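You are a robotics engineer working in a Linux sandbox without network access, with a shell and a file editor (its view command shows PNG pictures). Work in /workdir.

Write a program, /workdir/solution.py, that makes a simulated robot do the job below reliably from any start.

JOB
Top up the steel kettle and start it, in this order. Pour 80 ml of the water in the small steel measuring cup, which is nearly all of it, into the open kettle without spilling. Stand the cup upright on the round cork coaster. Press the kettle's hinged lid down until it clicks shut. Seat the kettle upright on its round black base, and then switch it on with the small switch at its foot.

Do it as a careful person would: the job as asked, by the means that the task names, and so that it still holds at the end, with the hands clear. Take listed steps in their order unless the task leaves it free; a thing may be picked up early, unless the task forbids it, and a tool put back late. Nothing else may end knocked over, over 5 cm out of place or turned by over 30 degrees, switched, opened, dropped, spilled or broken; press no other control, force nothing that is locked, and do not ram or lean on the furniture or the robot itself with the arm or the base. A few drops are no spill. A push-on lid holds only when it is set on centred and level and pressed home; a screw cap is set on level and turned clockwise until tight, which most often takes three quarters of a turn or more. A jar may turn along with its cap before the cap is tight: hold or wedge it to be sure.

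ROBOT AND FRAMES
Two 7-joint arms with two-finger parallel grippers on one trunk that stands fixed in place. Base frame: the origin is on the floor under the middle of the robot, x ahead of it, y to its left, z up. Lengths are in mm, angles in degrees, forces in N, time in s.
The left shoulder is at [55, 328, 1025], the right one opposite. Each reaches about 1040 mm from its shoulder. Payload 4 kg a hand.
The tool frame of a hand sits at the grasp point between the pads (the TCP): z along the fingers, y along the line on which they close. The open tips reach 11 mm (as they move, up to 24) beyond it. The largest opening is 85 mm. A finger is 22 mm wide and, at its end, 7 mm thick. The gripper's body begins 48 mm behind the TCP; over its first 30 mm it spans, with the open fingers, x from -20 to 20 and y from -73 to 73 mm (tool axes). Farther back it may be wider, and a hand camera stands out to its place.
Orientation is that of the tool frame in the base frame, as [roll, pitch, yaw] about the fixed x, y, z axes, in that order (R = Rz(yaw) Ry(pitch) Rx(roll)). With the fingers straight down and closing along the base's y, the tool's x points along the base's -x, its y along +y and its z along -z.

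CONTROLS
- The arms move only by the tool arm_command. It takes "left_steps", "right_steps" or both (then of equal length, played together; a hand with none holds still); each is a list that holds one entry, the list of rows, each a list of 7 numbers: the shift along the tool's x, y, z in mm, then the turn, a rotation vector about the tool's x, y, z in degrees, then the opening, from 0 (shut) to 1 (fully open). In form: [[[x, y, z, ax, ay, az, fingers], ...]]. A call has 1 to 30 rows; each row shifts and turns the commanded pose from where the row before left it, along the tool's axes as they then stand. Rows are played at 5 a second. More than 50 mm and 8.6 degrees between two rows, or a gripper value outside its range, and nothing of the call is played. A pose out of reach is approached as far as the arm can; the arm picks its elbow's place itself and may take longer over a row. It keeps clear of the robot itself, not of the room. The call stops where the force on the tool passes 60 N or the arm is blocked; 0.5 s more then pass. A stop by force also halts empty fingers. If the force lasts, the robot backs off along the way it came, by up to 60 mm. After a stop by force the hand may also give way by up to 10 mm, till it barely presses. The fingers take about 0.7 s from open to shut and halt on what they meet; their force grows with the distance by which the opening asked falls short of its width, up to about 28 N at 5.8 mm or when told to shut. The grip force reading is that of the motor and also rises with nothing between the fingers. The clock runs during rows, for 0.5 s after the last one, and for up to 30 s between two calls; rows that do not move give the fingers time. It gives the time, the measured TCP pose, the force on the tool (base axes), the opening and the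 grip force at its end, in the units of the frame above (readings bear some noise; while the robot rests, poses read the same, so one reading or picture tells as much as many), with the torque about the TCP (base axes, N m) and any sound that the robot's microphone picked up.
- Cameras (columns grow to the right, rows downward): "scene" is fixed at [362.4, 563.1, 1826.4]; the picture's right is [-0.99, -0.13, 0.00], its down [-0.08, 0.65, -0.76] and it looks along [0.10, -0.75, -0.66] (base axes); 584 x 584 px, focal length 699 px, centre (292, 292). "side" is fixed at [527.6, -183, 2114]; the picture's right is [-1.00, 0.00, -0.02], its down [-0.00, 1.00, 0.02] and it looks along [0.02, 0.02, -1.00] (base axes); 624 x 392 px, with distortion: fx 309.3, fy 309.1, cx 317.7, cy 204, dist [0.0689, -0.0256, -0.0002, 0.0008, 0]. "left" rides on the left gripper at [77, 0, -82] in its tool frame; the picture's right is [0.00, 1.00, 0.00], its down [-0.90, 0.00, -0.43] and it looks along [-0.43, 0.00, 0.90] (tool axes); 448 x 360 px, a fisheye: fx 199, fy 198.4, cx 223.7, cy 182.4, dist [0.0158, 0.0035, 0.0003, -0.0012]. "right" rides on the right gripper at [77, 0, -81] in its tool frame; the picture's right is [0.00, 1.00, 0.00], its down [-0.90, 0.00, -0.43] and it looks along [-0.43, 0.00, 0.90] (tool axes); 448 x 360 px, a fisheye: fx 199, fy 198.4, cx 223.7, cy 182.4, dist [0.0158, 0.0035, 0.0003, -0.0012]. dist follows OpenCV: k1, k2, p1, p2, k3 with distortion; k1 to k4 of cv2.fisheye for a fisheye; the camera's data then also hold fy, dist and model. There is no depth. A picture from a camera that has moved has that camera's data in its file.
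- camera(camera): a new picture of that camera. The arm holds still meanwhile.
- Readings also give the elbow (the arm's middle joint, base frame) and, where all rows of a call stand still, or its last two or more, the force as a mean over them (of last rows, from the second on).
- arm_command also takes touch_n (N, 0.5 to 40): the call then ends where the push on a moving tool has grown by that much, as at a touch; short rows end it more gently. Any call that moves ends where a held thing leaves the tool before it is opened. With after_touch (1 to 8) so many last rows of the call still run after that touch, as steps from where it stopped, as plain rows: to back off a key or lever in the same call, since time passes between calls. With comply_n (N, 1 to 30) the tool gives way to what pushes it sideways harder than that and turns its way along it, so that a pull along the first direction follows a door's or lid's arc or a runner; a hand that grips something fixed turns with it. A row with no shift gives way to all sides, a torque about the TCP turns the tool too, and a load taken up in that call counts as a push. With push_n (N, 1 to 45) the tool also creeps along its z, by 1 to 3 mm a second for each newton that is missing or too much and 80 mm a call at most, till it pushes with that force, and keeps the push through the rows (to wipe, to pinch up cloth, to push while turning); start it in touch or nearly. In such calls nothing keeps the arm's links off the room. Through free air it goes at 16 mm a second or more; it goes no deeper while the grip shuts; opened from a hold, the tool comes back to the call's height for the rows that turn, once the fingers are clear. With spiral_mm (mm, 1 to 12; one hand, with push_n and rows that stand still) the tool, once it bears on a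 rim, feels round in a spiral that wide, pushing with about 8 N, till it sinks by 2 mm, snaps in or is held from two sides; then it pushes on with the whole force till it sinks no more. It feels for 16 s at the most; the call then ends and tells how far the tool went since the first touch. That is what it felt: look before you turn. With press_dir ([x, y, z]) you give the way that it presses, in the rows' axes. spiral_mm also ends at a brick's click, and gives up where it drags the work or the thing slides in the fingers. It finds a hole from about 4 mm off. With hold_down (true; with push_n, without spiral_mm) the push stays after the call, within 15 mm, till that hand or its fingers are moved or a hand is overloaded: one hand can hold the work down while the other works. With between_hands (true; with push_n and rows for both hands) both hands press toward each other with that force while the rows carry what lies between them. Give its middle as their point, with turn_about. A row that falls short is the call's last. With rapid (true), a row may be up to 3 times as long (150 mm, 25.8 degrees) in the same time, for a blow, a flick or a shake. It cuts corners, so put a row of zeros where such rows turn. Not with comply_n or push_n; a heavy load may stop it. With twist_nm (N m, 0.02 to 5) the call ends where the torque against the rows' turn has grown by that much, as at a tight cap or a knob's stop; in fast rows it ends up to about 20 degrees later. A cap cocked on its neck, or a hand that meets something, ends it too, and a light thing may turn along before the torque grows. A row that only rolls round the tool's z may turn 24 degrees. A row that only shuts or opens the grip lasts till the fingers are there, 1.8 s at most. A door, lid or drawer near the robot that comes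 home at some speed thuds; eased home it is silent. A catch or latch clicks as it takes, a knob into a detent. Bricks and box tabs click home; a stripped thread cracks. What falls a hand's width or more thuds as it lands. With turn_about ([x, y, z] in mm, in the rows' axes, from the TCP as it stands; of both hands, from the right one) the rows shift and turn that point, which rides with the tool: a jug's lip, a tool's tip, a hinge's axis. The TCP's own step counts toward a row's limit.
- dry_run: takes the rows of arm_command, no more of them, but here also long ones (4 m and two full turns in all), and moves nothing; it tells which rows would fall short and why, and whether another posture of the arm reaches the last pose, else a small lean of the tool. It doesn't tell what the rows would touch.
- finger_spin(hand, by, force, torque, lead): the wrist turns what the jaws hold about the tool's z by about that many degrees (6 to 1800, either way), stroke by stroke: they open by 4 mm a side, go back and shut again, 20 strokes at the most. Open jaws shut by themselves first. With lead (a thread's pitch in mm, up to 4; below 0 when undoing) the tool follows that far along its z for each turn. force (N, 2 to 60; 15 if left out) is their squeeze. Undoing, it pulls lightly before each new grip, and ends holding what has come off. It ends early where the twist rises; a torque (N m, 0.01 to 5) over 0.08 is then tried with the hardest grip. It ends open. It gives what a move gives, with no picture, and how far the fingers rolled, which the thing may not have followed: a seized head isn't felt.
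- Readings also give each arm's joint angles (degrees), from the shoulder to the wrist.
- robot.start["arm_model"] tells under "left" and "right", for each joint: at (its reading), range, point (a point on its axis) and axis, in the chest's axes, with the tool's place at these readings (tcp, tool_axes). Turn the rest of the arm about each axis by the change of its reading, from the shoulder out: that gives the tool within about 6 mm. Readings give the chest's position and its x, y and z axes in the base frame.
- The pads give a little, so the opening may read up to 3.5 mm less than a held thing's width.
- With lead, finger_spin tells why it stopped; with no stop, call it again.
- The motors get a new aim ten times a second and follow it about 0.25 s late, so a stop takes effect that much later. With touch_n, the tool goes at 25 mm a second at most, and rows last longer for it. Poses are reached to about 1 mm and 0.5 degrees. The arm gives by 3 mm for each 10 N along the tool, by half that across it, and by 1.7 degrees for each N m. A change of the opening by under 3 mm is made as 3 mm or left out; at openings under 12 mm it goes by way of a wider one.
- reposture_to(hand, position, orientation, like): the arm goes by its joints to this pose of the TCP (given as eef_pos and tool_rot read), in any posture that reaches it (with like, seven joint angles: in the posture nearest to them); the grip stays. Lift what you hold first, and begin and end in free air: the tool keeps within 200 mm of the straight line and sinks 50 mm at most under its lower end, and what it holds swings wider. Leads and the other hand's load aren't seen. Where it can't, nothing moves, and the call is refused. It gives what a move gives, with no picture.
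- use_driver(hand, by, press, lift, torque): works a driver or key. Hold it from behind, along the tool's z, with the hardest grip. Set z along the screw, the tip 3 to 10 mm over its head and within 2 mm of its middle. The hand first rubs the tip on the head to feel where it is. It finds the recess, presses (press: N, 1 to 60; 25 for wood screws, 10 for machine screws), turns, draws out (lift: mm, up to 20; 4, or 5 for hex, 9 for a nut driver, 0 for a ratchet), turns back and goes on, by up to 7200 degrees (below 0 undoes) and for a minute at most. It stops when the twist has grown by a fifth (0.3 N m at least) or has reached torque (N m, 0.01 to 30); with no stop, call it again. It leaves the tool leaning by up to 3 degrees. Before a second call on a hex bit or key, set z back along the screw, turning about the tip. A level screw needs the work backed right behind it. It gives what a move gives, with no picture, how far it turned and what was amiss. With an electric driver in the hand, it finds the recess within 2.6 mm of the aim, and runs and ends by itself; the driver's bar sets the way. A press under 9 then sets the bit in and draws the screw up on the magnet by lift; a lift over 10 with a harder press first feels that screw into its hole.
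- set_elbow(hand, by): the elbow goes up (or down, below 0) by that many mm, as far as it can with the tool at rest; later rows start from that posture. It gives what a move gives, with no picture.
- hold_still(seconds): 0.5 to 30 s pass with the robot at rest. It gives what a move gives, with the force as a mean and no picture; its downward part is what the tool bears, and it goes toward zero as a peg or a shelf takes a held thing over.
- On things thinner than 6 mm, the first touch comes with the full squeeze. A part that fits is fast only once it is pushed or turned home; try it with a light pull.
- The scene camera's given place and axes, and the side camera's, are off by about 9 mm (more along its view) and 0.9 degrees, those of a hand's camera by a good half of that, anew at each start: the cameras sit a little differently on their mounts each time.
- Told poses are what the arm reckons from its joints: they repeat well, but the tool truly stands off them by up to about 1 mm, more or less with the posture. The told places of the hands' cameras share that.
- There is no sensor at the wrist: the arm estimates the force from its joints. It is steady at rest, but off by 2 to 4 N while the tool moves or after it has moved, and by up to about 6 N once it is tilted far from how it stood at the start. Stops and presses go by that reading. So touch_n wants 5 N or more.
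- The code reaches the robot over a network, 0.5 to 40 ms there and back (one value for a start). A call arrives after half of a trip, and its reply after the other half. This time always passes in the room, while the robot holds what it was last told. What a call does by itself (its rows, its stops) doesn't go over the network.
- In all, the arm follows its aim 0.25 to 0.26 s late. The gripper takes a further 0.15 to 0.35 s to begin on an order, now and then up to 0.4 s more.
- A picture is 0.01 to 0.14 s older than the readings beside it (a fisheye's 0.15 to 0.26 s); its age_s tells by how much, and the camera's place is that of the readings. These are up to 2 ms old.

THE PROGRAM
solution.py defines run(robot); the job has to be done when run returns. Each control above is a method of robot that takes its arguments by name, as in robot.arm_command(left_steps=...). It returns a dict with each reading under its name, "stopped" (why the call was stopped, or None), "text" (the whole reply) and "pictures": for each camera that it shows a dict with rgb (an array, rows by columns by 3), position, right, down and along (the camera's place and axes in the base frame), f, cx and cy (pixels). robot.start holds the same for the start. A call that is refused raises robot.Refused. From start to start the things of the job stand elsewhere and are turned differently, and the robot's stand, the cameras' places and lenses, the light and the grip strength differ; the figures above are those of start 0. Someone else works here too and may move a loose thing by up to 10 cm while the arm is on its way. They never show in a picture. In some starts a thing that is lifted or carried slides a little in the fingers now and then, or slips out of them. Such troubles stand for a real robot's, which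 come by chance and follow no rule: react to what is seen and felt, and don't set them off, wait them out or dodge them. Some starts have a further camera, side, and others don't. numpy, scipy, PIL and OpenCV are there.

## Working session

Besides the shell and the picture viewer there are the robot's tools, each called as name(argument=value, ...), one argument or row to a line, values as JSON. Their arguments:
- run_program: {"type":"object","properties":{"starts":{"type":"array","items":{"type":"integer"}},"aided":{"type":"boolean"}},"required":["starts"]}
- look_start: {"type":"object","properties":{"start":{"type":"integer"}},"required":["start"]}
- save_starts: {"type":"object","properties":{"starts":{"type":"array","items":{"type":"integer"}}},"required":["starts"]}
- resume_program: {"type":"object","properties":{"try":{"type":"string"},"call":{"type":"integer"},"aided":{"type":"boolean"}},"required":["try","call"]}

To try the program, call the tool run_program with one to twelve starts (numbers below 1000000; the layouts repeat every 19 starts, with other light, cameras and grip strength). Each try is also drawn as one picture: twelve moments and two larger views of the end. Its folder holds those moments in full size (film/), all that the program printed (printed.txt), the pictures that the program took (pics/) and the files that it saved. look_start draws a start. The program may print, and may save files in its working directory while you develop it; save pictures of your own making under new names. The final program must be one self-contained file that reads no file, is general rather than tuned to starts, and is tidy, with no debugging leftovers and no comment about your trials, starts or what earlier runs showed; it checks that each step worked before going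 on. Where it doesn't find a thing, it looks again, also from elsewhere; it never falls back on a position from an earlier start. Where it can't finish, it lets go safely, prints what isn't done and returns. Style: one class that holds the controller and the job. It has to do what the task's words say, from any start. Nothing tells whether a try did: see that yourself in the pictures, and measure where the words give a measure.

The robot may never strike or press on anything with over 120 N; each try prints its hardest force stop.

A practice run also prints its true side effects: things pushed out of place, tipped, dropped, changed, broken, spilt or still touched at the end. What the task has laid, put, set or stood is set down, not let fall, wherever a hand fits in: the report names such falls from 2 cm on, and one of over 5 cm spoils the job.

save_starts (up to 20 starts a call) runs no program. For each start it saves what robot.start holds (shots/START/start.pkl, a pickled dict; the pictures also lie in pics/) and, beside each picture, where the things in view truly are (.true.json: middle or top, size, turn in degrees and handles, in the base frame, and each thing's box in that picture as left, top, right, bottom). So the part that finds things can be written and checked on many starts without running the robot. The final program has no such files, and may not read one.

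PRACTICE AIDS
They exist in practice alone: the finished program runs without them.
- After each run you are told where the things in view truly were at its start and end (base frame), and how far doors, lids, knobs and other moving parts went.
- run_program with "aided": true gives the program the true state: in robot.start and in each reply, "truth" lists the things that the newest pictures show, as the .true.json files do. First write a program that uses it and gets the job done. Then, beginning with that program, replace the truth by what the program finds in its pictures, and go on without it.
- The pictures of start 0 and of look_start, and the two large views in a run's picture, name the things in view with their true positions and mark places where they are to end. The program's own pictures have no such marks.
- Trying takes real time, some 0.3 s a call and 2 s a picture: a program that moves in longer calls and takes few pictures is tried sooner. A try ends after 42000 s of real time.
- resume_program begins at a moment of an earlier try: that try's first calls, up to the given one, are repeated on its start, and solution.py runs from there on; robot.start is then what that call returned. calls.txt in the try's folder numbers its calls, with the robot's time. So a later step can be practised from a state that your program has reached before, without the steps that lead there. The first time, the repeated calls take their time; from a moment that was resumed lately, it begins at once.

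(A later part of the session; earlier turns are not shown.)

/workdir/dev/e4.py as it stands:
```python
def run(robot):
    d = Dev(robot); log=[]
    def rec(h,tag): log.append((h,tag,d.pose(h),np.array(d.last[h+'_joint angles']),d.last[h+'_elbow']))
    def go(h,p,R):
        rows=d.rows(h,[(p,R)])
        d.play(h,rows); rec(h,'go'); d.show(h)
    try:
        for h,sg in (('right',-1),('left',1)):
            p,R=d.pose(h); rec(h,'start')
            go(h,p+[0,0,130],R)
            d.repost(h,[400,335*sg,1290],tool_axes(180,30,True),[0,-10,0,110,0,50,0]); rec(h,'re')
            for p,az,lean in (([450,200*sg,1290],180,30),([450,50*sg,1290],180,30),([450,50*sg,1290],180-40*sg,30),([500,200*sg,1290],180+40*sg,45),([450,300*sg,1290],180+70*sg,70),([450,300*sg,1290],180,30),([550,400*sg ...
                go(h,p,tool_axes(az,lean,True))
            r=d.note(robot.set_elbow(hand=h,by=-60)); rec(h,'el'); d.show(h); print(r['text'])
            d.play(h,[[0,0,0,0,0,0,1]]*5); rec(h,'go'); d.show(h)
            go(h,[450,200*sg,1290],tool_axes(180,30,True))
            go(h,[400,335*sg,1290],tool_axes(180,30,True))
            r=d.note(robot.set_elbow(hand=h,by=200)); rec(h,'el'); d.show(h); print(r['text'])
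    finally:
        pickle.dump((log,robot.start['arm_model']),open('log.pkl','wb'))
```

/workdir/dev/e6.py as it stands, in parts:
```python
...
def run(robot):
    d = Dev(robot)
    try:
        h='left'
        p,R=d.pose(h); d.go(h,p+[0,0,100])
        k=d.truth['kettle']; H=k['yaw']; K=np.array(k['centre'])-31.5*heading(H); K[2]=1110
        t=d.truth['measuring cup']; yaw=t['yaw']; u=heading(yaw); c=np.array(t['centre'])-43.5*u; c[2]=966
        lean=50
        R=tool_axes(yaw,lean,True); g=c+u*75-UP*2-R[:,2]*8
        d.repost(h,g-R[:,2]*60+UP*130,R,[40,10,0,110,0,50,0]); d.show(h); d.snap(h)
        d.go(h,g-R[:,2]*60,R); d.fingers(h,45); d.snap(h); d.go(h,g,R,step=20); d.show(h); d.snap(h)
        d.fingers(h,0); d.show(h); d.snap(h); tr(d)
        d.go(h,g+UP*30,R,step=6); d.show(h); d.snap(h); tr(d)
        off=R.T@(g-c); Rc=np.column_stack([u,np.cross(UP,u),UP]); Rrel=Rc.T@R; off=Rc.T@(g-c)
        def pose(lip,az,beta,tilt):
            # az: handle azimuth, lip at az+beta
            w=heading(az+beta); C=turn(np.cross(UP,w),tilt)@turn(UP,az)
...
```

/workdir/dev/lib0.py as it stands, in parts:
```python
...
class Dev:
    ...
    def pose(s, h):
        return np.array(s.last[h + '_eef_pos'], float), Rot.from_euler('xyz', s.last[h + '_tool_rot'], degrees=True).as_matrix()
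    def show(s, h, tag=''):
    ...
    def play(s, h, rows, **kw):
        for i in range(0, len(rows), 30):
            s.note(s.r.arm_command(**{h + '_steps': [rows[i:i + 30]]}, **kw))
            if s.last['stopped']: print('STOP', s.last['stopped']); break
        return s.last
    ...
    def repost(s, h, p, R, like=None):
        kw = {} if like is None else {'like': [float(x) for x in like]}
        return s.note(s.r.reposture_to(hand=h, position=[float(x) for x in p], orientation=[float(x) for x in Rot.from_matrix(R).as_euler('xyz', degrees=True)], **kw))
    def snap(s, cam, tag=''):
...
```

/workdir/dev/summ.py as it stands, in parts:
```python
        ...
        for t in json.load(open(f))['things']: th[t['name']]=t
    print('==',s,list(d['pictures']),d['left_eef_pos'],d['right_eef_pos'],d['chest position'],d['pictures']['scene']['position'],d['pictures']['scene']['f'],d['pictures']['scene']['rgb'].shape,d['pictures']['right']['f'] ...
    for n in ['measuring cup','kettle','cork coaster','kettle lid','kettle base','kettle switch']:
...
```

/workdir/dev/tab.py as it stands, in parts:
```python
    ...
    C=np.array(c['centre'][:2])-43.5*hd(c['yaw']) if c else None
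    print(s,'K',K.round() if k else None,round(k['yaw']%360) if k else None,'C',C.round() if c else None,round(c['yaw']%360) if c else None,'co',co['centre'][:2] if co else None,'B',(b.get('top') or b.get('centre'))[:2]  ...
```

View /workdir/dev/a.jpg

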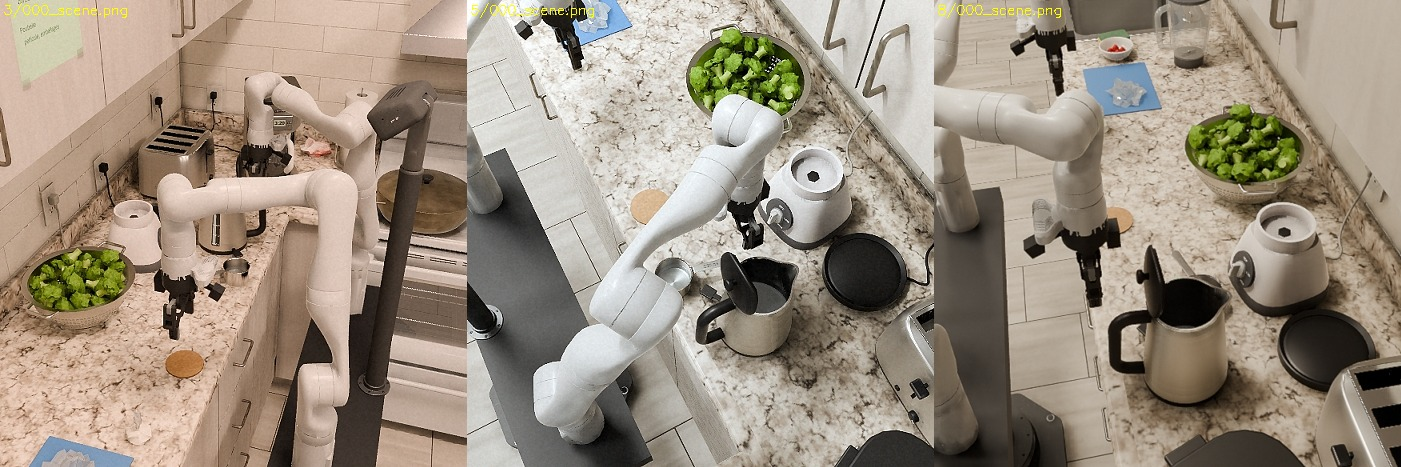

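```bash
mkdir -p /workdir/dev/p && cd /workdir && cat > dev/p/a_head.py <<'E'
"""Top up the kettle from the measuring cup, shut it, seat it on its base and switch it on."""
import cv2
import numpy as np
from scipy.optimize import brentq, least_squares
from scipy.spatial.transform import Rotation

UP = np.array([0.0, 0.0, 1.0])
DOWN = np.diag([1.0, -1.0, -1.0, 1.0])  # turns an upright frame into a hand that points down


def heading(degrees):
    angle = np.radians(degrees)
    return np.stack([np.cos(angle), np.sin(angle), np.zeros_like(angle)], -1)


def bearing(vector):
    return np.degrees(np.arctan2(vector[1], vector[0]))


def wrap(degrees):
    return (degrees + 180.0) % 360.0 - 180.0


def place(point, azimuth=0.0, tilt=0.0, toward=0.0):
    """Six numbers for a frame at a point, with x along an azimuth, tipped toward a heading."""
    point = np.asarray(point, float)
    parts = np.broadcast_arrays(point[..., 0], point[..., 1], point[..., 2], azimuth, tilt, toward)
    return np.stack(parts, -1)


def matrix(places):
    """The 4 x 4 transforms of places."""
    flat = places.reshape(-1, 6)
    angles = np.column_stack([flat[:, 5], flat[:, 4], flat[:, 3] - flat[:, 5]])
    result = np.tile(np.eye(4), (len(flat), 1, 1))
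    result[:, :3, :3] = Rotation.from_euler("ZYZ", angles, degrees=True).as_matrix()
    result[:, :3, 3] = flat[:, :3]
    return result.reshape(places.shape[:-1] + (4, 4))


def frame(*args):
    return matrix(place(*args))


def apply(transform, points):
    return points @ np.swapaxes(transform[..., :3, :3], -1, -2) + transform[..., None, :3, 3]


E
cat > dev/p/b_motion.py <<'E'
class KettleJob:
    """Does the whole job with the right arm, guided by the camera on its hand."""

    COUNTER = 914.0
    REST = np.array([0.0, -25.0, 0.0, 125.0, 0.0, 50.0, 0.0])
    # Balls (x, y, z, radius) that cover the hand behind its fingers, in the tool frame.
    HAND = np.array([[0, 40, -62, 24], [0, -40, -62, 24], [0, 0, -105, 44], [0, 0, -160, 45],
                     [0, 0, -230, 47], [80, 0, -92, 26], [48, 0, -125, 26], [52, 0, -180, 34],
                     [52, 0, -235, 34], [-42, 0, -130, 28]], float)

    def __init__(self, robot):
        self.robot = robot
        self.reading = robot.start
        self.opening = {"left": 85.0, "right": 85.0}
        self.random = np.random.default_rng(0)
        model = robot.start["arm_model"]["right"]
        chest = np.array(robot.start["chest position"], float)
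        self.zero = np.array(model["at"], float)
        self.limits = np.array(model["range"], float)
        self.pivots = np.array(model["point"], float) + chest
        self.axes = np.array(model["axis"], float)
        self.axes /= np.linalg.norm(self.axes, axis=1, keepdims=True)
        self.tool = np.eye(4)
        self.tool[:3, :3] = Rotation.from_matrix(np.transpose(model["tool_axes"])).as_matrix()
        self.tool[:3, 3] = chest + model["tcp"]
        self.solids = {}
        self.load = np.zeros((0, 4))
        self.setup()

    # ---------------------------------------------------------------- controls

    def call(self, control, **arguments):
        self.reading = getattr(self.robot, control)(**arguments)
        return self.reading

    def pose(self, hand="right"):
        result = np.eye(4)
        result[:3, :3] = Rotation.from_euler("xyz", self.reading[hand + "_tool_rot"], degrees=True).as_matrix()
        result[:3, 3] = self.reading[hand + "_eef_pos"]
        return result

    def joints(self):
        return np.array(self.reading["right_joint angles"], float)

    def move(self, poses, speed=150.0, turning=35.0, hand="right", **feel):
        """Moves the tool through poses at mm/s and deg/s; tells whether it went without a stop."""
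        now, rows = self.pose(hand), []
        for goal in np.reshape(poses, (-1, 4, 4)):
            turn = Rotation.from_matrix(now[:3, :3].T @ goal[:3, :3]).as_rotvec(degrees=True)
            shift = goal[:3, 3] - now[:3, 3]
            count = int(5 * max(np.linalg.norm(shift) / speed, np.linalg.norm(turn) / turning) + 0.999) or 1
            axes = now[:3, :3]
            for _ in range(count):
                rows.append([*(shift @ axes / count), *(turn / count), self.opening[hand] / 85])
                axes = axes @ Rotation.from_rotvec(turn / count, degrees=True).as_matrix()
            now = goal
        for part in np.array_split(np.array(rows), (len(rows) + 29) // 30):
            if self.call("arm_command", **{hand + "_steps": [part.tolist()]}, **feel)["stopped"]:
                return False
        return True

    def shift(self, offset, speed=100.0, hand="right", **feel):
        return self.move(frame(offset) @ self.pose(hand), speed, hand=hand, **feel)

    def fingers(self, opening):
        """Sets the opening and returns the width that the fingers reach."""
        self.opening["right"] = opening
        self.call("arm_command", right_steps=[[[0.0] * 6 + [opening / 85]]])
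        return self.reading["right_grip_width"]

    def swing(self, posture):
        """Goes straight through joint space, in stages short enough to leave the way no choice."""
        start = self.joints()
        count = int(np.abs(posture - start).max() / 50) + 1
        for stage in np.linspace(start, posture, count + 1)[1:]:
            goal = self.forward(stage)[0]
            angles = Rotation.from_matrix(goal[:3, :3]).as_euler("xyz", degrees=True)
            self.call("reposture_to", hand="right", position=goal[:3, 3].tolist(),
                      orientation=angles.tolist(), like=stage.tolist())
            if self.reading["stopped"]:
                raise RuntimeError("the arm was stopped on its way")

    # ---------------------------------------------------------------- planning

    def forward(self, postures):
        """The tool's pose and each joint's point and axis, for any array of postures."""
        angles = np.radians(postures - self.zero)[..., None, None]
        turn, offset = np.eye(3), np.zeros(postures.shape[:-1] + (3,))
        points, axes = [], []
        for i, (pivot, axis) in enumerate(zip(self.pivots, self.axes)):
            points.append(turn @ pivot + offset)
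            axes.append(turn @ axis + 0 * offset)
            cross, angle = np.cross(np.eye(3), axis), angles[..., i, :, :]
            turn = turn @ (np.eye(3) + np.sin(angle) * cross + (1 - np.cos(angle)) * (cross @ cross))
            offset = points[-1] - turn @ pivot
        pose = np.zeros(postures.shape[:-1] + (4, 4))
        pose[..., :3, :3], pose[..., :3, 3], pose[..., 3, 3] = turn, offset, 1
        return pose @ self.tool, np.stack(points, -2), np.stack(axes, -2)

    def track(self, postures, goals, rounds):
        """Draws postures to goal poses with the least joint motion, as the arm itself does."""
        for _ in range(rounds):
            pose, points, axes = self.forward(postures)
            twist = Rotation.from_matrix(goals[:, :3, :3] @ pose[:, :3, :3].swapaxes(1, 2)).as_rotvec()
            error = np.hstack([(goals[:, :3, 3] - pose[:, :3, 3]) / 1000, twist])
            lever = np.concatenate([np.cross(axes, (pose[:, None, :3, 3] - points) / 1000), axes], 2)
            step = lever @ np.linalg.solve(lever.swapaxes(1, 2) @ lever + 2e-5 * np.eye(6), error[..., None])
            step = np.degrees(step[..., 0])
            postures = postures + step / np.maximum(1, np.abs(step).max(1, keepdims=True) / 35)
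        return postures

    def block(self, name, low, high, within=np.eye(4), round_=False):
        """Enters a box, or the upright cylinder inside it, as something to keep clear of."""
        low, high = np.array(low, float), np.array(high, float)
        self.solids[name] = (np.linalg.inv(within @ frame((low + high) / 2)), (high - low) / 2, round_)

    def gaps(self, postures, touched=(), load=None):
        """The least gap to each solid along each row of postures; the fingers may meet those touched."""
        pose, points, _ = self.forward(postures)
        links = [points[..., a, :] * (1 - s) + points[..., b, :] * s
                 for a, b, s in ((1, 3, 0.6), (1, 3, 1.0), (3, 5, 0.35), (3, 5, 0.7), (3, 5, 1.0))]
        spread = self.opening["right"] / 2
        tips = [[0, side * (spread + out), z, size] for side in (-1, 1)
                for out, z, size in ((3, 12, 12), (10, -12, 14), (14, -36, 17))]
        load = self.load if load is None else load
        balls = np.concatenate([np.broadcast_to(part, load.shape[:-2] + np.shape(part)[-2:])
                                for part in (self.HAND, tips, load)], -2)
        centres = np.concatenate([np.stack(links, -2), apply(pose, balls[..., :3])], -2).astype(np.float32)
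        radii = np.concatenate([np.full(len(links), 50.0), balls.reshape(-1, *balls.shape[-2:])[0, :, 3]])
        result = {}
        for name, (inverse, half, round_) in self.solids.items():
            count = len(links) + len(self.HAND) if name in touched else len(radii)
            x, y, z = np.abs(inverse[:3, :3].astype(np.float32) @ centres[..., :count, :].reshape(-1, 3).T
                             + inverse[:3, 3:].astype(np.float32))
            out = [np.hypot(x, y) - half[0], z - half[2]] if round_ else [x - half[0], y - half[1], z - half[2]]
            gap = np.sqrt(sum(np.maximum(part, 0) ** 2 for part in out)) + np.minimum(np.max(out, 0), 0)
            result[name] = (gap.reshape(len(postures), -1, count) - radii[:count]).min((1, 2))
        return result

    def strain(self, postures, touched=(), load=None):
        """A cost for each row of postures that passes 1 where it meets a solid or a joint's limit."""
        spare = np.minimum(postures - self.limits[:, 0], self.limits[:, 1] - postures).min(1)
        spare[:, 3] = np.minimum(spare[:, 3], postures[..., 3].min(1) - 12)
        slack = np.column_stack([spare / 5] + [gap / 12 for gap in self.gaps(postures, touched, load).values()])
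        return np.where(slack > 0, np.exp(-np.abs(slack)), 1 - 3 * slack).sum(1)

    @staticmethod
    def between(places, stride=45.0, turn=15.0):
        """Fills in a list of places, or of arrays of them, at even strides."""
        places = np.broadcast_arrays(*places)
        result = [places[0]]
        for start, end in zip(places, places[1:]):
            change = np.abs(end - start)
            count = max(np.linalg.norm(change[..., :3], axis=-1).max() / stride, change[..., 3:5].max() / turn)
            result.extend(np.linspace(start, end, int(count) + 2)[1:])
        return np.stack(result, -2)

    def plan(self, route, ranges, touched=(), load=None, from_here=False, samples=500):
        """Searches the ranges of a route's free choices, and the posture to begin it in.

        route(*choices) gives places, the tool's pose within them and a cost of its own;
        load, if given, is balls within those places. Returns the choices and the first posture."""
        low, high = np.array(ranges, float).T
        choices = self.random.uniform(low, high, (samples, len(low)))
        seeds = self.REST + self.random.uniform(-1, 1, (samples, 7)) * [90, 40, 90, 0, 100, 90, 175]
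        for spread in (0.12, 0.07, 0.04, 0.02):
            places, grip, cost = route(*choices.T)
            grip = np.broadcast_to(grip, (len(choices), 4, 4))
            poses = matrix(self.between(places) + np.zeros((len(choices), 1, 1))) @ grip[:, None]
            if from_here:
                postures = [self.track(np.tile(self.joints(), (len(choices), 1)), poses[:, 0], 2)]
            else:
                postures = [wrap(self.track(seeds, poses[:, 0], 14))]
                cost = cost + self.strain(np.linspace(self.REST, postures[0], 12, axis=1))
            for goals in poses.swapaxes(0, 1)[1:]:
                postures.append(self.track(postures[-1], goals, 2))
            postures = np.stack(postures, 1)
            carried = None
            if load is not None:
                carried = np.tile(load, (len(choices), 1, 1, 1))
                carried[:, 0, :, :3] = apply(np.linalg.inv(grip), load[:, :3])
            miss = np.abs(self.forward(postures)[0] - poses)[..., :3, :] * [60, 60, 60, 1]
            travel = np.abs(np.diff(postures, axis=1)).sum((1, 2))
            cost = cost + self.strain(postures, touched, carried) + miss.max((1, 2, 3)) / 10 + travel / 5000
            best = np.argsort(cost)[:20]
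            result = choices[best[0]], postures[best[0], 0]
            self.debug(spread, cost[best[0]], choices[best[0]], postures[best[:1]], touched, None if carried is None else carried[best[:1]])
            parents = np.repeat(best, 12)
            noise = self.random.normal(0, spread, (len(parents), len(low) + 7))
            noise[::12] = 0
            choices = np.clip(choices[parents] + noise[:, 7:] * (high - low), low, high)
            seeds = postures[parents, 0] + noise[:, :7] * 150
        if cost.min() > 3:
            raise RuntimeError("no clear way was found")
        return result

    def travel(self, posture):
        """Takes the empty hand to a posture, by way of the rest posture where that is clearer."""
        here = self.joints()
        direct, out, back = self.strain(np.linspace([here, here, self.REST], [posture, self.REST, posture], 20, axis=1))
        if direct > max(out, back) + 0.05:
            self.swing(self.REST)
        self.swing(posture)

    def follow(self, places, grip, speed=120.0, turning=35.0, **feel):
        poses = matrix(self.between(places, speed / 5, turning / 5)) @ grip
        return self.move(poses, speed * 1.5, min(turning * 1.2, 42), **feel)

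E
python - <<'E'
import numpy as np
exec(open('/workdir/dev/p/a_head.py').read())
print(frame([1,2,3],90,30,0).round(2))
E
```

```text
[[ 0.   -0.87  0.5   1.  ]
 [ 1.    0.    0.    2.  ]
 [-0.    0.5   0.87  3.  ]
 [ 0.    0.    0.    1.  ]]
```

```bash
cd /workdir && cat > dev/p/d_job.py <<'E'
    # ---------------------------------------------------------------- surroundings

    def furnish(self, base):
        """Keep-out zones: the counter, the appliances on both sides of the base, the wall cabinets."""
        x, y, far = base[0], base[1], 2000.0
        self.block("counter", (x - 430, -far, 0), (far, far, self.COUNTER))
        self.block("left appliances", (x - 135, y + 92, 0), (far, far, self.COUNTER + 170))
        self.block("right appliances", (x - 90, -far, 0), (far, y - 125, self.COUNTER + 200))
        self.block("corner", (-far, -far, 0), (far, y - 315, self.COUNTER + 375))
        self.block("wall cabinets", (x - 190, -far, self.COUNTER + 630), (far, far, 3000))
        self.block("mast", (-200, -110, 0), (110, 110, 3000))
        self.block("left arm", (-200, 270, 0), (200, far, 3000))

    def enter_kettle(self, kettle, lid_open):
        within = matrix(kettle)
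        self.block("kettle foot", (-78, -78, 0), (78, 78, 90), within, True)
        self.block("kettle", (-69, -69, 0), (69, 69, 196), within, True)
        self.block("spout", (-80, -15, 160), (-50, 15, 196), within)
        self.block("handle", (60, -12, 25), (139, 12, 192), within)
        hinge = within @ frame((62, 0, 199), 0, 82 * lid_open, 0)
        self.block("lid", (-118, -60, -8), (2, 60, 20), hinge, True)

    # ---------------------------------------------------------------- the cup

    CUP_BALLS = np.array([[*(27 * heading(a)[:2]), z, 12] for a in range(0, 360, 45) for z in (-12, -40)]
                         + [[x, 0, -2, 9] for x in (95, 117)])

    def tipped(self, kettle, azimuth, toward, aside, tilt):
        """The cup's place when it is tipped by tilt with its lip over the kettle's opening."""
        lean = np.radians(tilt)
        lip = kettle[:3] - 14 * heading(toward) - np.multiply.outer(aside, heading(kettle[3]))
        lip = lip + UP * (196 + 9 + 52 * max(np.cos(lean), 0.15))
        return place(lip - 39 * (np.cos(lean) * heading(toward) - np.sin(lean) * UP), azimuth, tilt, toward)

    def pouring_way(self, cup, kettle, turn, lip, side, distance, aside):
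        """From where the cup is, past a place beside the kettle where it turns, to over the opening."""
        azimuth = cup[3] + turn
        toward = azimuth + lip
        over = self.tipped(kettle, azimuth, toward, aside, 0)
        beside = kettle[:3] + heading(kettle[3] + side) * np.expand_dims(distance, -1)
        beside[..., 2] = over[..., 2]
        above = cup[:3] + UP * max(0.0, self.COUNTER + 150 - cup[2])
        ahead = over[..., :3] - 25 * heading(kettle[3])
        return [place(cup[:3], cup[3], 0, toward), place(above, cup[3], 0, toward),
                place(beside, cup[3] + turn / 2, 0, toward), place(beside, azimuth, 0, toward),
                place(ahead, azimuth, 0, toward), over]

    def cup_grip(self, lean, radius):
        return frame(np.multiply.outer(radius, heading(0)) - 2 * UP, 180, lean, 0) @ DOWN

    POUR_RANGES = [(-300, 300), (100, 260), (-170, -50), (150, 260), (3, 22)]

    def plan_cup(self, cup, kettle):
        def route(lean, radius, turn, lip, side, distance, aside):
            way = self.pouring_way(cup, kettle, turn, lip, side, distance, aside)
            way += [self.tipped(kettle, cup[3] + turn, cup[3] + turn + lip, aside, tilt) for tilt in (40, 85)]
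            return [way[1]] + way, self.cup_grip(lean, radius), ((lean - 15) / 60) ** 2 + (radius - 62) / 100
        self.opening["right"] = 45.0
        return self.plan(route, [(-15, 40), (62, 72)] + self.POUR_RANGES, ("counter",), self.CUP_BALLS, samples=1500)

E
cat > dev/p/z_dev.py <<'E'
import pickle, time
class Dev(KettleJob):
    def setup(s):
        s.truth={}; s.shots=[]; s.note(s.robot.start); s.verbose=True
    def note(s,rep):
        tr=rep.get('truth')
        if tr:
            if isinstance(tr,dict): tr=tr.get('things',[])
            for t in tr: s.truth[t['name']]=t
    def call(s,control,**kw):
        r=super().call(control,**kw); s.note(r)
        if r.get('stopped'): print('  STOP',control,r['stopped'])
        for l in r['text'].split('\n'):
            if 'heard' in l or 'reach' in l: print('  ',l)
        return r
    def debug(s,spread,cost,ch,q,touched,load):
        if spread<0.03 and s.verbose:
            g=s.gaps(q,touched,load)
            sp=np.minimum(q-s.limits[:,0],s.limits[:,1]-q).min(1)[0]
            print('  plan cost %.2f'%cost,ch.round(0),'q0',q[0,0].round(),'spare',sp.round(),{k:round(float(v[0])) for k,v in g.items() if v[0]<35})
    def snap(s,tag='',cam='right'):
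        pic=s.call('camera',camera=cam)['pictures'][cam]
        tr=s.reading.get('truth') or []
        if isinstance(tr,dict): tr=tr.get('things',[])
        s.shots.append(dict(tag=tag,cam=cam,pic=pic,truth=dict(s.truth),seen=[t['name'] for t in tr],read={k:v for k,v in s.reading.items() if k not in('pictures','truth')}))
        return pic
    def dump(s): pickle.dump(s.shots,open('shots.pkl','wb'))
    def show(s,tag=''):
        l=s.reading;h='right'
        print(tag,'t',l['time_s'],'pos',l[h+'_eef_pos'],'F',l[h+'_wrist_force'],'T',l[h+'_ft_torque'],'w',l[h+'_grip_width'],'q',l[h+'_joint angles'])
    def tr(s,*names):
        for n in names:
            t=s.truth.get(n)
            if t: print('    T',n,{k:t[k] for k in t if k in ('centre','yaw','tilt','foot_top_z','now','top')})
    def t_kettle(s):
        k=s.truth['kettle'];p=np.array(k['centre'])-31.5*heading(k['yaw']);p[2]=k['foot_top_z'][0];return place(p,k['yaw']%360)
    def t_cup(s):
        k=s.truth['measuring cup'];p=np.array(k['centre'])-43.5*heading(k['yaw']);p[2]=k['foot_top_z'][1];return place(p,k['yaw']%360)
    def t_base(s):
        b=s.truth['kettle base'];return np.array([*(b.get('top') or b['centre'])[:2],931.])
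    def t_coaster(s):
        return np.array([*s.truth['cork coaster']['centre'][:2],919.])
E
cat > dev/offplan.py <<'E'
import sys,time; sys.path.insert(0,'dev')
from cam import start
src=''.join(open('dev/p/'+f).read() for f in ('a_head.py','b_motion.py','d_job.py','z_dev.py')); exec(src)
class R: pass
for st in map(int,sys.argv[1:]):
    d,t=start(st); r=R(); r.start=d; j=Dev(r); j.truth=t
    j.furnish(j.t_base()); K=j.t_kettle(); C=j.t_cup(); j.enter_kettle(K,1)
    t0=time.time(); print(st,'K',K[[0,1,3]].round(),'C',C[[0,1,3]].round())
    try:
        ch,q=j.plan_cup(C,K); print('   az',round((C[3]+ch[2])%360),'w',round((C[3]+ch[2]+ch[3])%360),'%.1fs'%(time.time()-t0))
    except RuntimeError as e: print(e)
E
python dev/offplan.py 0 1 2 3 4 5 6
```

```text
0 K [ 536. -376.  227.] C [ 441. -204.  359.]
  plan cost 2.15 [ -13.   70.  -30.  165. -149.  166.   15.] q0 [ -3.  15. -27.  90.  13.  65. 152.] spare [152.  89. 148.  24.  66.  19.  22.] {'kettle': 8, 'spout': 9, 'lid': 11}
   az 329 w 134 2.5s
1 K [ 570. -350.  180.] C [ 486. -206.  106.]
  plan cost 6.18 [ -7.  69. -22. 185. -68. 253.   7.] q0 [  -9.   25.  -46.   80.   11.   80. -109.] spare [121.  66. 109.  27. 136.   6.  36.] {'corner': -3, 'wall cabinets': 31, 'kettle': 8, 'spout': 15, 'lid': -5}
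no clear way was found
2 K [ 542. -255.  184.] C [516. -66.  94.]
  plan cost 3.05 [ -14.   68.  -11.  198. -105.  150.   22.] q0 [ 33.  30.   5.  65. 165. -80.  68.] spare [142.  79. 163.  28.  10.   5.  81.] {'wall cabinets': 28, 'kettle': 6, 'spout': 14, 'lid': 21}
no clear way was found
3 K [ 481. -315.  192.] C [ 381. -133.   48.]
  plan cost 14.27 [  0.  64. -62. 122. -78. 188.  11.] q0 [   7.   23.  -41.   81. -165.  -82.    1.] spare [141.  89. 134.  31.   4.   5. 111.] {'wall cabinets': 12, 'kettle': 8, 'spout': 9, 'lid': 8}
no clear way was found
4 K [ 542. -309.  174.] C [396. -56. 278.]
  plan cost 3.88 [ -13.   69. -210.  194.  -77.  228.   11.] q0 [  1.  28. -61.  83.  32.  94.  36.] spare [126.  84. 114.  37. 103.   1.  29.] {'wall cabinets': 25, 'kettle': 7, 'spout': 13, 'lid': 3}
no clear way was found
5 K [ 470. -350.  180.] C [ 361. -192.  347.]
  plan cost 15.37 [-13.  67. -30. 153. -98. 192.  15.] q0 [ -6.   5. -33. 101.  12.  65. 136.] spare [152.  99. 141.  31.  83.   7.  35.] {'wall cabinets': 28, 'kettle foot': 29, 'kettle': 7, 'spout': 9, 'lid': 4}
no clear way was found
6 K [ 481. -368.  230.] C [ 506. -152.  342.]
  plan cost 2.95 [-11.  62.  12. 145. -94. 213.  22.] q0 [-15.  45. -82.  73.  56.  93. 106.] spare [124.  75.  62.  16.  62.   8.  26.] {'left appliances': 30, 'kettle': 8, 'spout': 9, 'lid': 14}
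   az 354 w 139 2.1s
```

```bash
cd /workdir && cat > dev/offplan2.py <<'E'
import sys,time,copy; sys.path.insert(0,'dev')
from cam import start
src=''.join(open('dev/p/'+f).read() for f in ('a_head.py','b_motion.py','d_job.py','z_dev.py')); exec(src)
class R: pass
for st in map(int,sys.argv[1:]):
  for arm,Lr in (('right',(-35,0)),('right',(0,25)),('right',(40,65)),('left',(40,65))):
    d,t=start(st); d['arm_model']['right']=d['arm_model'][arm]; r=R(); r.start=d; j=Dev(r); j.truth=t
    j.furnish(j.t_base()); K=j.t_kettle(); C=j.t_cup(); j.enter_kettle(K,1)
    if arm=='left': del j.solids['left arm']
    print(st,arm,'K',K[[0,1,3]].round())
    j.opening['right']=18
    def route(L,az,lip,aside):
        return [j.tipped(K,az,az+lip,aside,t) for t in (0,40,80)], j.cup_grip(L,66+0*L), 0*L
    try: j.plan(route,[Lr,(-40,360),(70,290),(3,22)],('counter',),j.CUP_BALLS,samples=1500)
    except RuntimeError as e: pass
E
python dev/offplan2.py 0 1 2 5 8 14
```

```text
0 right K [ 536. -376.  227.]
  plan cost 1.59 [-11. 329. 160.  21.] q0 [-25.  42. -59.  36.  46. 105. 143.] spare [147.  84. 116.  34.  70.  12.  32.] {'kettle': 8, 'spout': 22, 'lid': 19}
0 right K [ 536. -376.  227.]
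  plan cost 3.55 [ 25. 119. 165.  10.] q0 [  9.  16. -23.  72.  31.  94. -91.] spare [136.  88. 149.  46. 135.   1.  84.] {'kettle': 9, 'spout': 10, 'lid': -3}
0 right K [ 536. -376.  227.]
  plan cost 1.33 [ 47. 106.  84.  10.] q0 [  23.   30.  -11.   63. -129. -101.   77.] spare [139.  96. 164.  21.  46.  16.  98.] {'kettle': 8, 'spout': 9}
0 left K [ 536. -376.  227.]
  plan cost 1.09 [ 65. 129.  76.  18.] q0 [ 18.  64. -99.  75. -65. -60. 127.] spare [146.  62.  76.  52. 110.  42.  40.] {'kettle': 8, 'spout': 9}
1 right K [ 570. -350.  180.]
  plan cost 1.78 [-20. 296. 155.  22.] q0 [  -9.   31.  -10.   47. -157.  -93.  -60.] spare [143.  82. 163.  45.  18.  14.  84.] {'kettle': 4, 'spout': 19, 'lid': 17}
1 right K [ 570. -350.  180.]
  plan cost 2.74 [ 19. 106. 173.   7.] q0 [   3.   32.  -44.   50.   41.  110. -104.] spare [133.  73. 107.  32. 134.   4.  71.] {'kettle': 8, 'spout': 30, 'lid': 3}
1 right K [ 570. -350.  180.]
  plan cost 2.16 [ 58. 113. 101.  15.] q0 [  17.   38.  -38.   64. -105. -110.   70.] spare [158.  88. 131.  25.  68.   7. 105.] {'kettle': 8, 'spout': 9, 'lid': 9}
1 left K [ 570. -350.  180.]
  plan cost 1.29 [ 65. 101.  84.   9.] q0 [ 24.  46. -25.  51. -37.  40.  64.] spare [151.  67. 108.  49. 138.  77.  45.] {'kettle': 8, 'spout': 9, 'lid': 23}
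2 right K [ 542. -255.  184.]
  plan cost 1.69 [ -8. 299. 146.  21.] q0 [ 20.  33.  50.  46. -21. 104. 136.] spare [121.  63. 104.  36. 145.  11.  39.] {'wall cabinets': 22, 'kettle': 8, 'spout': 24, 'lid': 20}
2 right K [ 542. -255.  184.]
  plan cost 2.00 [ 25. 254. 189.  19.] q0 [  9.  27.  55.  63. -46. 109. 107.] spare [124.  77. 102.  38. 129.   5.  68.] {'wall cabinets': 24, 'kettle': 8, 'spout': 25, 'lid': 11}
2 right K [ 542. -255.  184.]
  plan cost 1.53 [ 64. 251. 280.   7.] q0 [-28.  29.   5.  78. 116. -95. -69.] spare [135.  95. 170.  32.  59.  22. 106.] {'kettle': 8, 'spout': 9, 'lid': 17}
2 left K [ 542. -255.  184.]
  plan cost 1.22 [63. 82. 91.  6.] q0 [ 10.  59. -59.  34.  -6.  68.  64.] spare [165.  67.  98.  32. 158.  49.  54.] {'kettle': 8, 'spout': 9}
5 right K [ 470. -350.  180.]
  plan cost 14.91 [-15. 102. 200.  16.] q0 [ 138.  -49.   65.   73.   39.  110. -135.] spare [ 37.  39. 110.  55. 136.   5.  35.] {'corner': 3, 'kettle': 9, 'spout': 26, 'handle': 31, 'lid': -10}
5 right K [ 470. -350.  180.]
  plan cost 10.59 [ 23. 275. 186.  11.] q0 [122. -40. 111.  50.  15. 113.  96.] spare [  9.  86.  51.  48. 108.   4.  79.] {'wall cabinets': 25, 'kettle': 8, 'spout': 17, 'lid': 8}
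5 right K [ 470. -350.  180.]
  plan cost 9.68 [ 42. 258. 192.  11.] q0 [100. -46.  94.  66.   5.  99.  80.] spare [ 24.  80.  62.  61. 120.   8.  95.] {'corner': 17, 'kettle': 8, 'spout': 23, 'lid': 5}
5 left K [ 470. -350.  180.]
  plan cost 1.17 [ 64.  78. 105.   8.] q0 [ 24.  53. -27.  36. -38.  67.  73.] spare [149.  73. 134.  34. 137.  50.  44.] {'kettle': 8, 'spout': 9, 'lid': 29}
8 right K [ 520. -400.  180.]
  plan cost 2.01 [-20. 300. 149.  22.] q0 [ -26.   24.  -28.   59. -152.  -88.  -57.] spare [149.  89. 147.  56.  23.   6.  81.] {'kettle': 6, 'spout': 21, 'lid': 12}
8 right K [ 520. -400.  180.]
  plan cost 2.08 [ 21.  94. 175.   7.] q0 [   4.   27.  -29.   56.   33.  108. -109.] spare [122.  87. 130.  45. 142.   9.  66.] {'kettle': 8, 'spout': 25, 'lid': 7}
8 right K [ 520. -400.  180.]
  plan cost 1.95 [ 55. 108.  81.  11.] q0 [  22.   26.  -12.   75. -122.  -97.   72.] spare [141. 100. 163.  22.  53.  20. 103.] {'kettle': 8, 'spout': 9, 'lid': 5}
8 left K [ 520. -400.  180.]
  plan cost 1.18 [65. 99. 79.  7.] q0 [ 25.  50. -42.  49. -12.  35.  48.] spare [150.  74. 126.  47. 154.  77.  82.] {'kettle': 8, 'spout': 9, 'lid': 30}
14 right K [ 479. -282.  242.]
  plan cost 2.84 [-14. 360. 154.   8.] q0 [146. -44.  84.  61.  58. 103. 144.] spare [29. 82. 91. 10. 60. 14. 31.] {'kettle': 9, 'spout': 25, 'lid': 4}
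14 right K [ 479. -282.  242.]
  plan cost 4.09 [  2. 309. 186.  16.] q0 [150. -40. 108.  45.  40. 114. 111.] spare [ 4. 86. 60. 34. 88.  3. 64.] {'wall cabinets': 22, 'kettle': 8, 'spout': 29, 'lid': 5}
14 right K [ 479. -282.  242.]
  plan cost 3.32 [ 44. 169. 104.   7.] q0 [-32. -25. -47. 109.   3.  49. -32.] spare [143. 101. 127.  14. 103.  48. 143.] {'mast': 30, 'kettle': 8, 'spout': 9, 'lid': 2}
14 left K [ 479. -282.  242.]
  plan cost 1.04 [ 65.  87. 260.  22.] q0 [ -1.  32. -51.  86. -45.  39.  85.] spare [159.  67. 124.  34. 128.  27.  90.] {'kettle': 8, 'spout': 26, 'lid': 15}
```

```bash
cd /workdir && cat > dev/p/b_motion.py <<'E'
class KettleJob:
    """The left hand pours and puts the cup away; the right one shuts, seats and starts the kettle."""

    COUNTER = 914.0
    REST = np.array([0.0, -33.0, 0.0, 97.0, 0.0, 72.0, 0.0])
    # Balls (x, y, z, radius) that cover the hand behind its fingers, in the tool frame.
    HAND = np.array([[0, 40, -62, 24], [0, -40, -62, 24], [0, 0, -105, 44], [0, 0, -160, 45],
                     [0, 0, -230, 47], [80, 0, -92, 26], [48, 0, -125, 26], [52, 0, -180, 34],
                     [52, 0, -235, 34], [-42, 0, -130, 28]], float)

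    def __init__(self, robot):
        self.robot = robot
        self.reading = robot.start
        self.random = np.random.default_rng(0)
        self.opening = {"left": 85.0, "right": 85.0}
        self.mount = {}
        for self.hand in self.opening:
            self.mount[self.hand] = np.linalg.inv(self.pose()) @ self.viewpoint(robot.start["pictures"][self.hand])
        self.solids = {}
        self.setup()

    # ---------------------------------------------------------------- controls

    def call(self, control, **arguments):
        self.reading = getattr(self.robot, control)(**arguments)
        return self.reading

    def read(self, name):
        return np.array(self.reading[f"{self.hand}_{name}"], float)

    def pose(self):
        result = np.eye(4)
        result[:3, :3] = Rotation.from_euler("xyz", self.read("tool_rot"), degrees=True).as_matrix()
        result[:3, 3] = self.read("eef_pos")
        return result

    def move(self, poses, speed=150.0, turning=35.0, **feel):
        """Moves the tool through poses at mm/s and deg/s; tells whether it went without a stop."""
        now, rows = self.pose(), []
        for goal in np.reshape(poses, (-1, 4, 4)):
            turn = Rotation.from_matrix(now[:3, :3].T @ goal[:3, :3]).as_rotvec(degrees=True)
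            shift = goal[:3, 3] - now[:3, 3]
            count = int(5 * max(np.linalg.norm(shift) / speed, np.linalg.norm(turn) / turning)) + 1
            axes = now[:3, :3]
            for _ in range(count):
                rows.append([*(shift @ axes / count), *(turn / count), self.opening[self.hand] / 85])
                axes = axes @ Rotation.from_rotvec(turn / count, degrees=True).as_matrix()
            now = goal
        for part in np.array_split(np.array(rows), (len(rows) + 29) // 30):
            if self.call("arm_command", **{self.hand + "_steps": [part.tolist()]}, **feel)["stopped"]:
                return False
        return True

    def shift(self, offset, speed=100.0, **feel):
        return self.move(frame(offset) @ self.pose(), speed, **feel)

    def follow(self, places, grip, speed=120.0, turning=30.0, **feel):
        """Moves a thing that the tool holds by grip through places."""
        poses = matrix(self.between(places, speed / 5, turning / 5)) @ grip
        return self.move(poses, min(speed * 2, 240), min(turning * 2, 42), **feel)

    def fingers(self, opening):
        """Sets the opening and returns the width that the fingers reach."""
        self.opening[self.hand] = opening
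        self.call("arm_command", **{self.hand + "_steps": [[[0.0] * 6 + [opening / 85]]]})
        return self.read("grip_width")

    def swing(self, posture):
        """Goes straight through joint space, in stages short enough to leave the way no choice."""
        start = self.read("joint angles")
        for stage in np.linspace(start, posture, int(np.abs(posture - start).max() / 60) + 2)[1:]:
            goal = self.forward(stage)[0]
            angles = Rotation.from_matrix(goal[:3, :3]).as_euler("xyz", degrees=True)
            self.call("reposture_to", hand=self.hand, position=goal[:3, 3].tolist(),
                      orientation=angles.tolist(), like=stage.tolist())
            if self.reading["stopped"]:
                raise RuntimeError("the arm was stopped on its way")

    def travel(self, posture):
        """Takes the empty hand to a posture, by way of the rest posture where that is clearer."""
        here = self.read("joint angles")
        ways = np.linspace([here, here, self.REST], [posture, self.REST, posture], 20, axis=1)
        direct, out, back = self.strain(ways)
        if direct > max(out, back) + 0.1:
            self.swing(self.REST)
        self.swing(posture)

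    def use(self, hand):
        """Makes this the working hand, and puts the other one to rest."""
        if hand != self.hand and np.abs(self.read("joint angles") - self.REST).max() > 5:
            self.swing(self.REST)
        self.hand = hand
        side = -330 if hand == "left" else 330
        self.block("resting hand", (-240, side - 80, 1240), (350, side + 80, 1600))
        self.block("resting arm", (-240, side - 60, 0), (130, side + 60, 1600))

    # ---------------------------------------------------------------- planning

    def forward(self, postures):
        """The tool's pose and each joint's point and axis, for any array of postures."""
        model, chest = self.robot.start["arm_model"][self.hand], np.array(self.robot.start["chest position"])
        angles = np.radians(postures - model["at"])[..., None, None]
        turn, offset = np.eye(3), np.zeros(postures.shape[:-1] + (3,))
        points, axes = [], []
        for i, (pivot, axis) in enumerate(zip(model["point"] + chest, np.array(model["axis"]))):
            points.append(turn @ pivot + offset)
            axes.append(turn @ axis + 0 * offset)
            cross, angle = np.cross(np.eye(3), axis / np.linalg.norm(axis)), angles[..., i, :, :]
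            turn = turn @ (np.eye(3) + np.sin(angle) * cross + (1 - np.cos(angle)) * (cross @ cross))
            offset = points[-1] - turn @ pivot
        pose = np.tile(np.eye(4), postures.shape[:-1] + (1, 1))
        pose[..., :3, :3] = turn @ np.transpose(model["tool_axes"])
        pose[..., :3, 3] = turn @ (model["tcp"] + chest) + offset
        return pose, np.stack(points, -2), np.stack(axes, -2)

    def track(self, postures, goals, rounds):
        """Draws postures to goal poses with the least joint motion, as the arm itself does."""
        for _ in range(rounds):
            pose, points, axes = self.forward(postures)
            twist = Rotation.from_matrix(goals[:, :3, :3] @ pose[:, :3, :3].swapaxes(1, 2), assume_valid=True).as_rotvec() if False else Rotation.from_matrix(goals[:, :3, :3] @ pose[:, :3, :3].swapaxes(1, 2)).as_rotvec()
            error = np.hstack([(goals[:, :3, 3] - pose[:, :3, 3]) / 1000, twist])
            lever = np.concatenate([np.cross(axes, (pose[:, None, :3, 3] - points) / 1000), axes], 2)
            step = lever @ np.linalg.solve(lever.swapaxes(1, 2) @ lever + 2e-5 * np.eye(6), error[..., None])
            step = np.degrees(step[..., 0])
            postures = postures + step / np.maximum(1, np.abs(step).max(1, keepdims=True) / 35)
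        return postures

    def block(self, name, low, high, within=np.eye(4), round_=False):
        """Enters a box, or the upright cylinder inside it, as something to keep clear of."""
        low, high = np.array(low, float), np.array(high, float)
        self.solids[name] = (np.linalg.inv(within @ frame((low + high) / 2)), (high - low) / 2, round_)

    def gaps(self, postures, touched=(), load=None):
        """The least gap to each solid along each row of postures.

        The fingers and the load (centres of balls in the tool frame) may meet the solids touched."""
        pose, points, _ = self.forward(postures)
        arm = [points[..., a, :] * (1 - s) + points[..., b, :] * s
               for a, b, s in ((1, 3, 0.6), (1, 3, 1.0), (3, 5, 0.35), (3, 5, 0.7), (3, 5, 1.0))]
        spread = self.opening[self.hand] / 2
        balls = np.vstack([self.HAND, [[0, side * (spread + out), z, size] for side in (-1, 1)
                                       for out, z, size in ((0, 12, 12), (8, -12, 14), (12, -36, 17))]])
        parts = [np.stack(arm, -2), apply(pose, balls[:, :3])]
        radii = np.r_[[50.0] * len(arm), balls[:, 3]]
        if load is not None:
            parts.append(apply(pose, load[:, None]))
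            radii = np.r_[radii, [12.0] * load.shape[1]]
        centres = np.concatenate(parts, -2).astype(np.float32)
        result = {}
        for name, (inverse, half, round_) in self.solids.items():
            count = len(arm) + len(self.HAND) if name in touched else len(radii)
            inverse, half = inverse.astype(np.float32), half.astype(np.float32)
            x, y, z = np.abs(inverse[:3, :3] @ centres[..., :count, :].reshape(-1, 3).T + inverse[:3, 3:])
            out = [np.hypot(x, y) - half[0], z - half[2]] if round_ else [x - half[0], y - half[1], z - half[2]]
            gap = np.sqrt(sum(np.maximum(part, 0) ** 2 for part in out)) + np.minimum(np.max(out, 0), 0)
            result[name] = (gap.reshape(len(postures), -1, count) - radii[:count]).min((1, 2))
        return result

    def strain(self, postures, touched=(), load=None):
        """A cost for each row of postures that grows steeply as it meets a solid or a joint's limit."""
        low, high = np.transpose(self.robot.start["arm_model"][self.hand]["range"])
        spare = np.minimum(postures - low, high - postures).min(1)
        spare[:, 3] = np.minimum(spare[:, 3], postures[..., 3].min(1) - 12)
        slack = np.column_stack([spare / 5] + [gap / 12 for gap in self.gaps(postures, touched, load).values()])
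        return np.where(slack > 0, np.exp(-np.abs(slack)), 1 - 3 * slack).sum(1)

    @staticmethod
    def between(places, stride=45.0, turn=15.0):
        """Fills in a list of places, or of arrays of them, at even strides."""
        places = np.broadcast_arrays(*places)
        result = [places[0]]
        for start, end in zip(places, places[1:]):
            change = np.abs(end - start)
            count = max(np.linalg.norm(change[..., :3], axis=-1).max() / stride, change[..., 3:5].max() / turn)
            result.extend(np.linspace(start, end, int(count) + 2)[1:])
        return np.stack(result, -2)

    def plan(self, route, ranges, touched=(), load=None, from_here=False):
        """Searches the ranges of a route's free choices, and the posture to begin it in.

        route(*choices) gives places, the tool's pose within them and a cost of its own;
        load holds points within those places. Returns the choices and the first posture."""
        low, high = np.array(ranges, float).T
        choices = self.random.uniform(low, high, (800, len(low)))
        seeds = self.REST + self.random.uniform(-1, 1, (800, 7)) * [80, 20, 80, 0, 90, 80, 175] + [0, 50, 0, 0, 0, -30, 0]
        for spread in (0.15, 0.08, 0.04, 0.0):
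            places, grip, cost = route(*choices.T)
            grip = np.broadcast_to(grip, (len(choices), 4, 4))
            poses = matrix(self.between(places) + np.zeros((len(choices), 1, 1))) @ grip[:, None]
            if from_here:
                postures = [self.track(np.tile(self.read("joint angles"), (len(choices), 1)), poses[:, 0], 2)]
            else:
                postures = [wrap(self.track(seeds, poses[:, 0], 14))]
                cost = cost + self.strain(np.linspace(self.REST, postures[0], 12, axis=1))
            for goals in poses.swapaxes(0, 1)[1:]:
                postures.append(self.track(postures[-1], goals, 2))
            postures = np.stack(postures, 1)
            carried = None if load is None else apply(np.linalg.inv(grip), load)
            miss = np.abs(self.forward(postures)[0] - poses)[..., :3, :] * [60, 60, 60, 1]
            travel = np.abs(np.diff(postures, axis=1)).sum((1, 2)) + np.abs(postures[:, 0] - self.REST).sum(1)
            cost = cost + self.strain(postures, touched, carried) + miss.max((1, 2, 3)) / 10 + travel / 3000
            parents = np.repeat(np.argsort(cost)[:20], 12)
            self.debug(spread, cost[parents[0]], choices[parents[0]], postures[parents[:1]], touched, None if carried is None else carried[parents[:1]])
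            noise = self.random.normal(0, spread, (len(parents), len(low) + 7))
            noise[::12] = 0
            choices = np.clip(choices[parents] + noise[:, 7:] * (high - low), low, high)
            seeds = postures[parents, 0] + noise[:, :7] * 150
        if cost.min() > 4:
            raise RuntimeError("no clear way was found")
        return choices[0], seeds[0]

    @staticmethod
    def viewpoint(picture):
        result = np.eye(4)
        result[:3] = np.column_stack([picture[key] for key in ("right", "down", "along", "position")])
        return result

E
python - <<'E'
s=open('/workdir/dev/p/b_motion.py').read()
a=s.index('Rotation.from_matrix(goals[:, :3, :3] @ pose[:, :3, :3].swapaxes(1, 2), assume'); b=s.index(' if False else ')+len(' if False else ')
open('/workdir/dev/p/b_motion.py','w').write(s[:a]+s[b:])
E
cat > dev/p/d_job.py <<'E'
    # ---------------------------------------------------------------- surroundings

    def furnish(self, base):
        """Keep-out zones: the counter, the appliances on both sides of the base, the wall cabinets."""
        x, y, far = base[0], base[1], 2000.0
        self.block("counter", (x - 430, -far, 0), (far, far, self.COUNTER))
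        self.block("left appliances", (x - 135, y + 92, 0), (far, far, self.COUNTER + 170))
        self.block("right appliances", (x - 90, -far, 0), (far, y - 125, self.COUNTER + 200))
        self.block("corner", (-far, -far, 0), (far, y - 315, self.COUNTER + 375))
        self.block("wall cabinets", (x - 190, -far, self.COUNTER + 630), (far, far, 3000))
        self.block("mast", (-200, -110, 0), (110, 110, 3000))

    def enter_kettle(self, kettle, lid_open):
        within = matrix(kettle)
        self.block("kettle foot", (-78, -78, 0), (78, 78, 90), within, True)
        self.block("kettle", (-69, -69, 0), (69, 69, 196), within, True)
        self.block("handle", (60, -12, 25), (139, 12, 192), within)
        hinge = within @ frame((62, 0, 199), 0, 82 * lid_open, 0)
        self.block("lid", (-118, -60, -8), (2, 60, 20), hinge, True)

    def unfold(self):
        """Takes both hands up and back from the counter, then to rest."""
        for hand in ("left", "right"):
            self.hand = hand
            self.shift(130 * UP)
            self.shift((300 - self.read("eef_pos")[0]) * heading(0))
            goal = self.forward(self.REST)[0]
            self.call("reposture_to", hand=hand, position=goal[:3, 3].tolist(), like=self.REST.tolist(),
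                      orientation=Rotation.from_matrix(goal[:3, :3]).as_euler("xyz", degrees=True).tolist())

    def look_from(self, point, distance, tilt=(0, 15), toward=(120, 240), roll=(-60, 60)):
        """Brings the hand's camera to a distance from a point, looking at it."""
        grip = frame(distance * UP, -90) @ DOWN @ np.linalg.inv(self.mount[self.hand])
        _, posture = self.plan(lambda *angles: ([place(point, *angles)], grip, 0), [roll, tilt, toward])
        self.travel(posture)

    # ---------------------------------------------------------------- the cup

    CUP_POINTS = np.array([[*(27 * heading(a)[:2]), z] for a in range(0, 360, 45) for z in (-12, -40)]
                          + [[x, 0, -2] for x in (95, 115)])

    def cup_grip(self, lean, radius, camera=180):
        return frame(np.multiply.outer(radius, heading(0)) - 2 * UP, camera, lean, 0) @ DOWN

    def tipped(self, kettle, azimuth, toward, aside, tilt):
        """The cup's place when it is tipped by tilt with its lip over the kettle's opening."""
        lean = np.radians(tilt)
        lip = kettle[:3] - 14 * heading(toward) - np.multiply.outer(aside, heading(kettle[3]))
        lip = lip + UP * (196 + 10 + 52 * max(np.cos(lean), 0.2))
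        return place(lip - 39 * (np.cos(lean) * heading(toward) - np.sin(lean) * UP), azimuth, tilt, toward)

    def pouring_way(self, cup, kettle, azimuth, lip, aside, side):
        """From where the cup is, up beside the kettle and then level to over its opening."""
        toward = azimuth + lip
        over = self.tipped(kettle, azimuth, toward, aside, 0)
        beside = kettle[:3] + 150 * heading(side)
        beside[..., 2] = over[..., 2]
        above = cup[:3] + UP * max(0.0, self.COUNTER + 120 - cup[2])
        return [place(cup[:3], cup[3], 0, toward), place(above, cup[3], 0, toward),
                place(beside, azimuth, 0, toward), over]

    POUR_RANGES = [(50, 170), (70, 130), (5, 20), (20, 140)]

    def pouring_route(self, cup, kettle, azimuth, lip, aside, side):
        way = self.pouring_way(cup, kettle, azimuth, lip, aside, side)
        return way + [self.tipped(kettle, azimuth, azimuth + lip, aside, tilt) for tilt in (40, 85)]

    def plan_cup(self, cup, kettle):
        def route(lean, *pour):
            way = self.pouring_route(cup, kettle, *pour)
            return [way[1]] + way, self.cup_grip(lean, 76), ((lean - 58) / 30) ** 2
        return self.plan(route, [(40, 66)] + self.POUR_RANGES, ("counter",), self.CUP_POINTS)

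E
cat > dev/offplan.py <<'E'
import sys,time; sys.path.insert(0,'dev')
from cam import start
src=''.join(open('dev/p/'+f).read() for f in ('a_head.py','b_motion.py','d_job.py','z_dev.py')); exec(src)
class R: pass
for st in map(int,sys.argv[1:]):
    d,t=start(st); r=R(); r.start=d; j=Dev(r); j.truth=t
    j.furnish(j.t_base()); K=j.t_kettle(); C=j.t_cup(); j.enter_kettle(K,1); j.hand='left'; j.use('left'); j.opening['left']=45
    t0=time.time(); print(st,'K',K[[0,1,3]].round(),'C',C[[0,1,3]].round())
    if abs(wrap(C[3]-115))>70: C[3]=115
    try:
        ch,q=j.plan_cup(C,K)
    except RuntimeError as e: print(e)
print(j.forward(j.REST)[0].round(2), time.time()-t0)
E
python dev/offplan.py $(seq 0 18)
```

```text
0 K [ 536. -376.  227.] C [ 441. -204.  359.]Traceback (most recent call last):
  File "/workdir/dev/offplan.py", line 11, in <module>
    ch,q=j.plan_cup(C,K)
         ~~~~~~~~~~^^^^^
  File "<string>", line 337, in plan_cup
  File "<string>", line 251, in plan
  File "<string>", line 357, in debug
AttributeError: 'Dev' object has no attribute 'limits'
```

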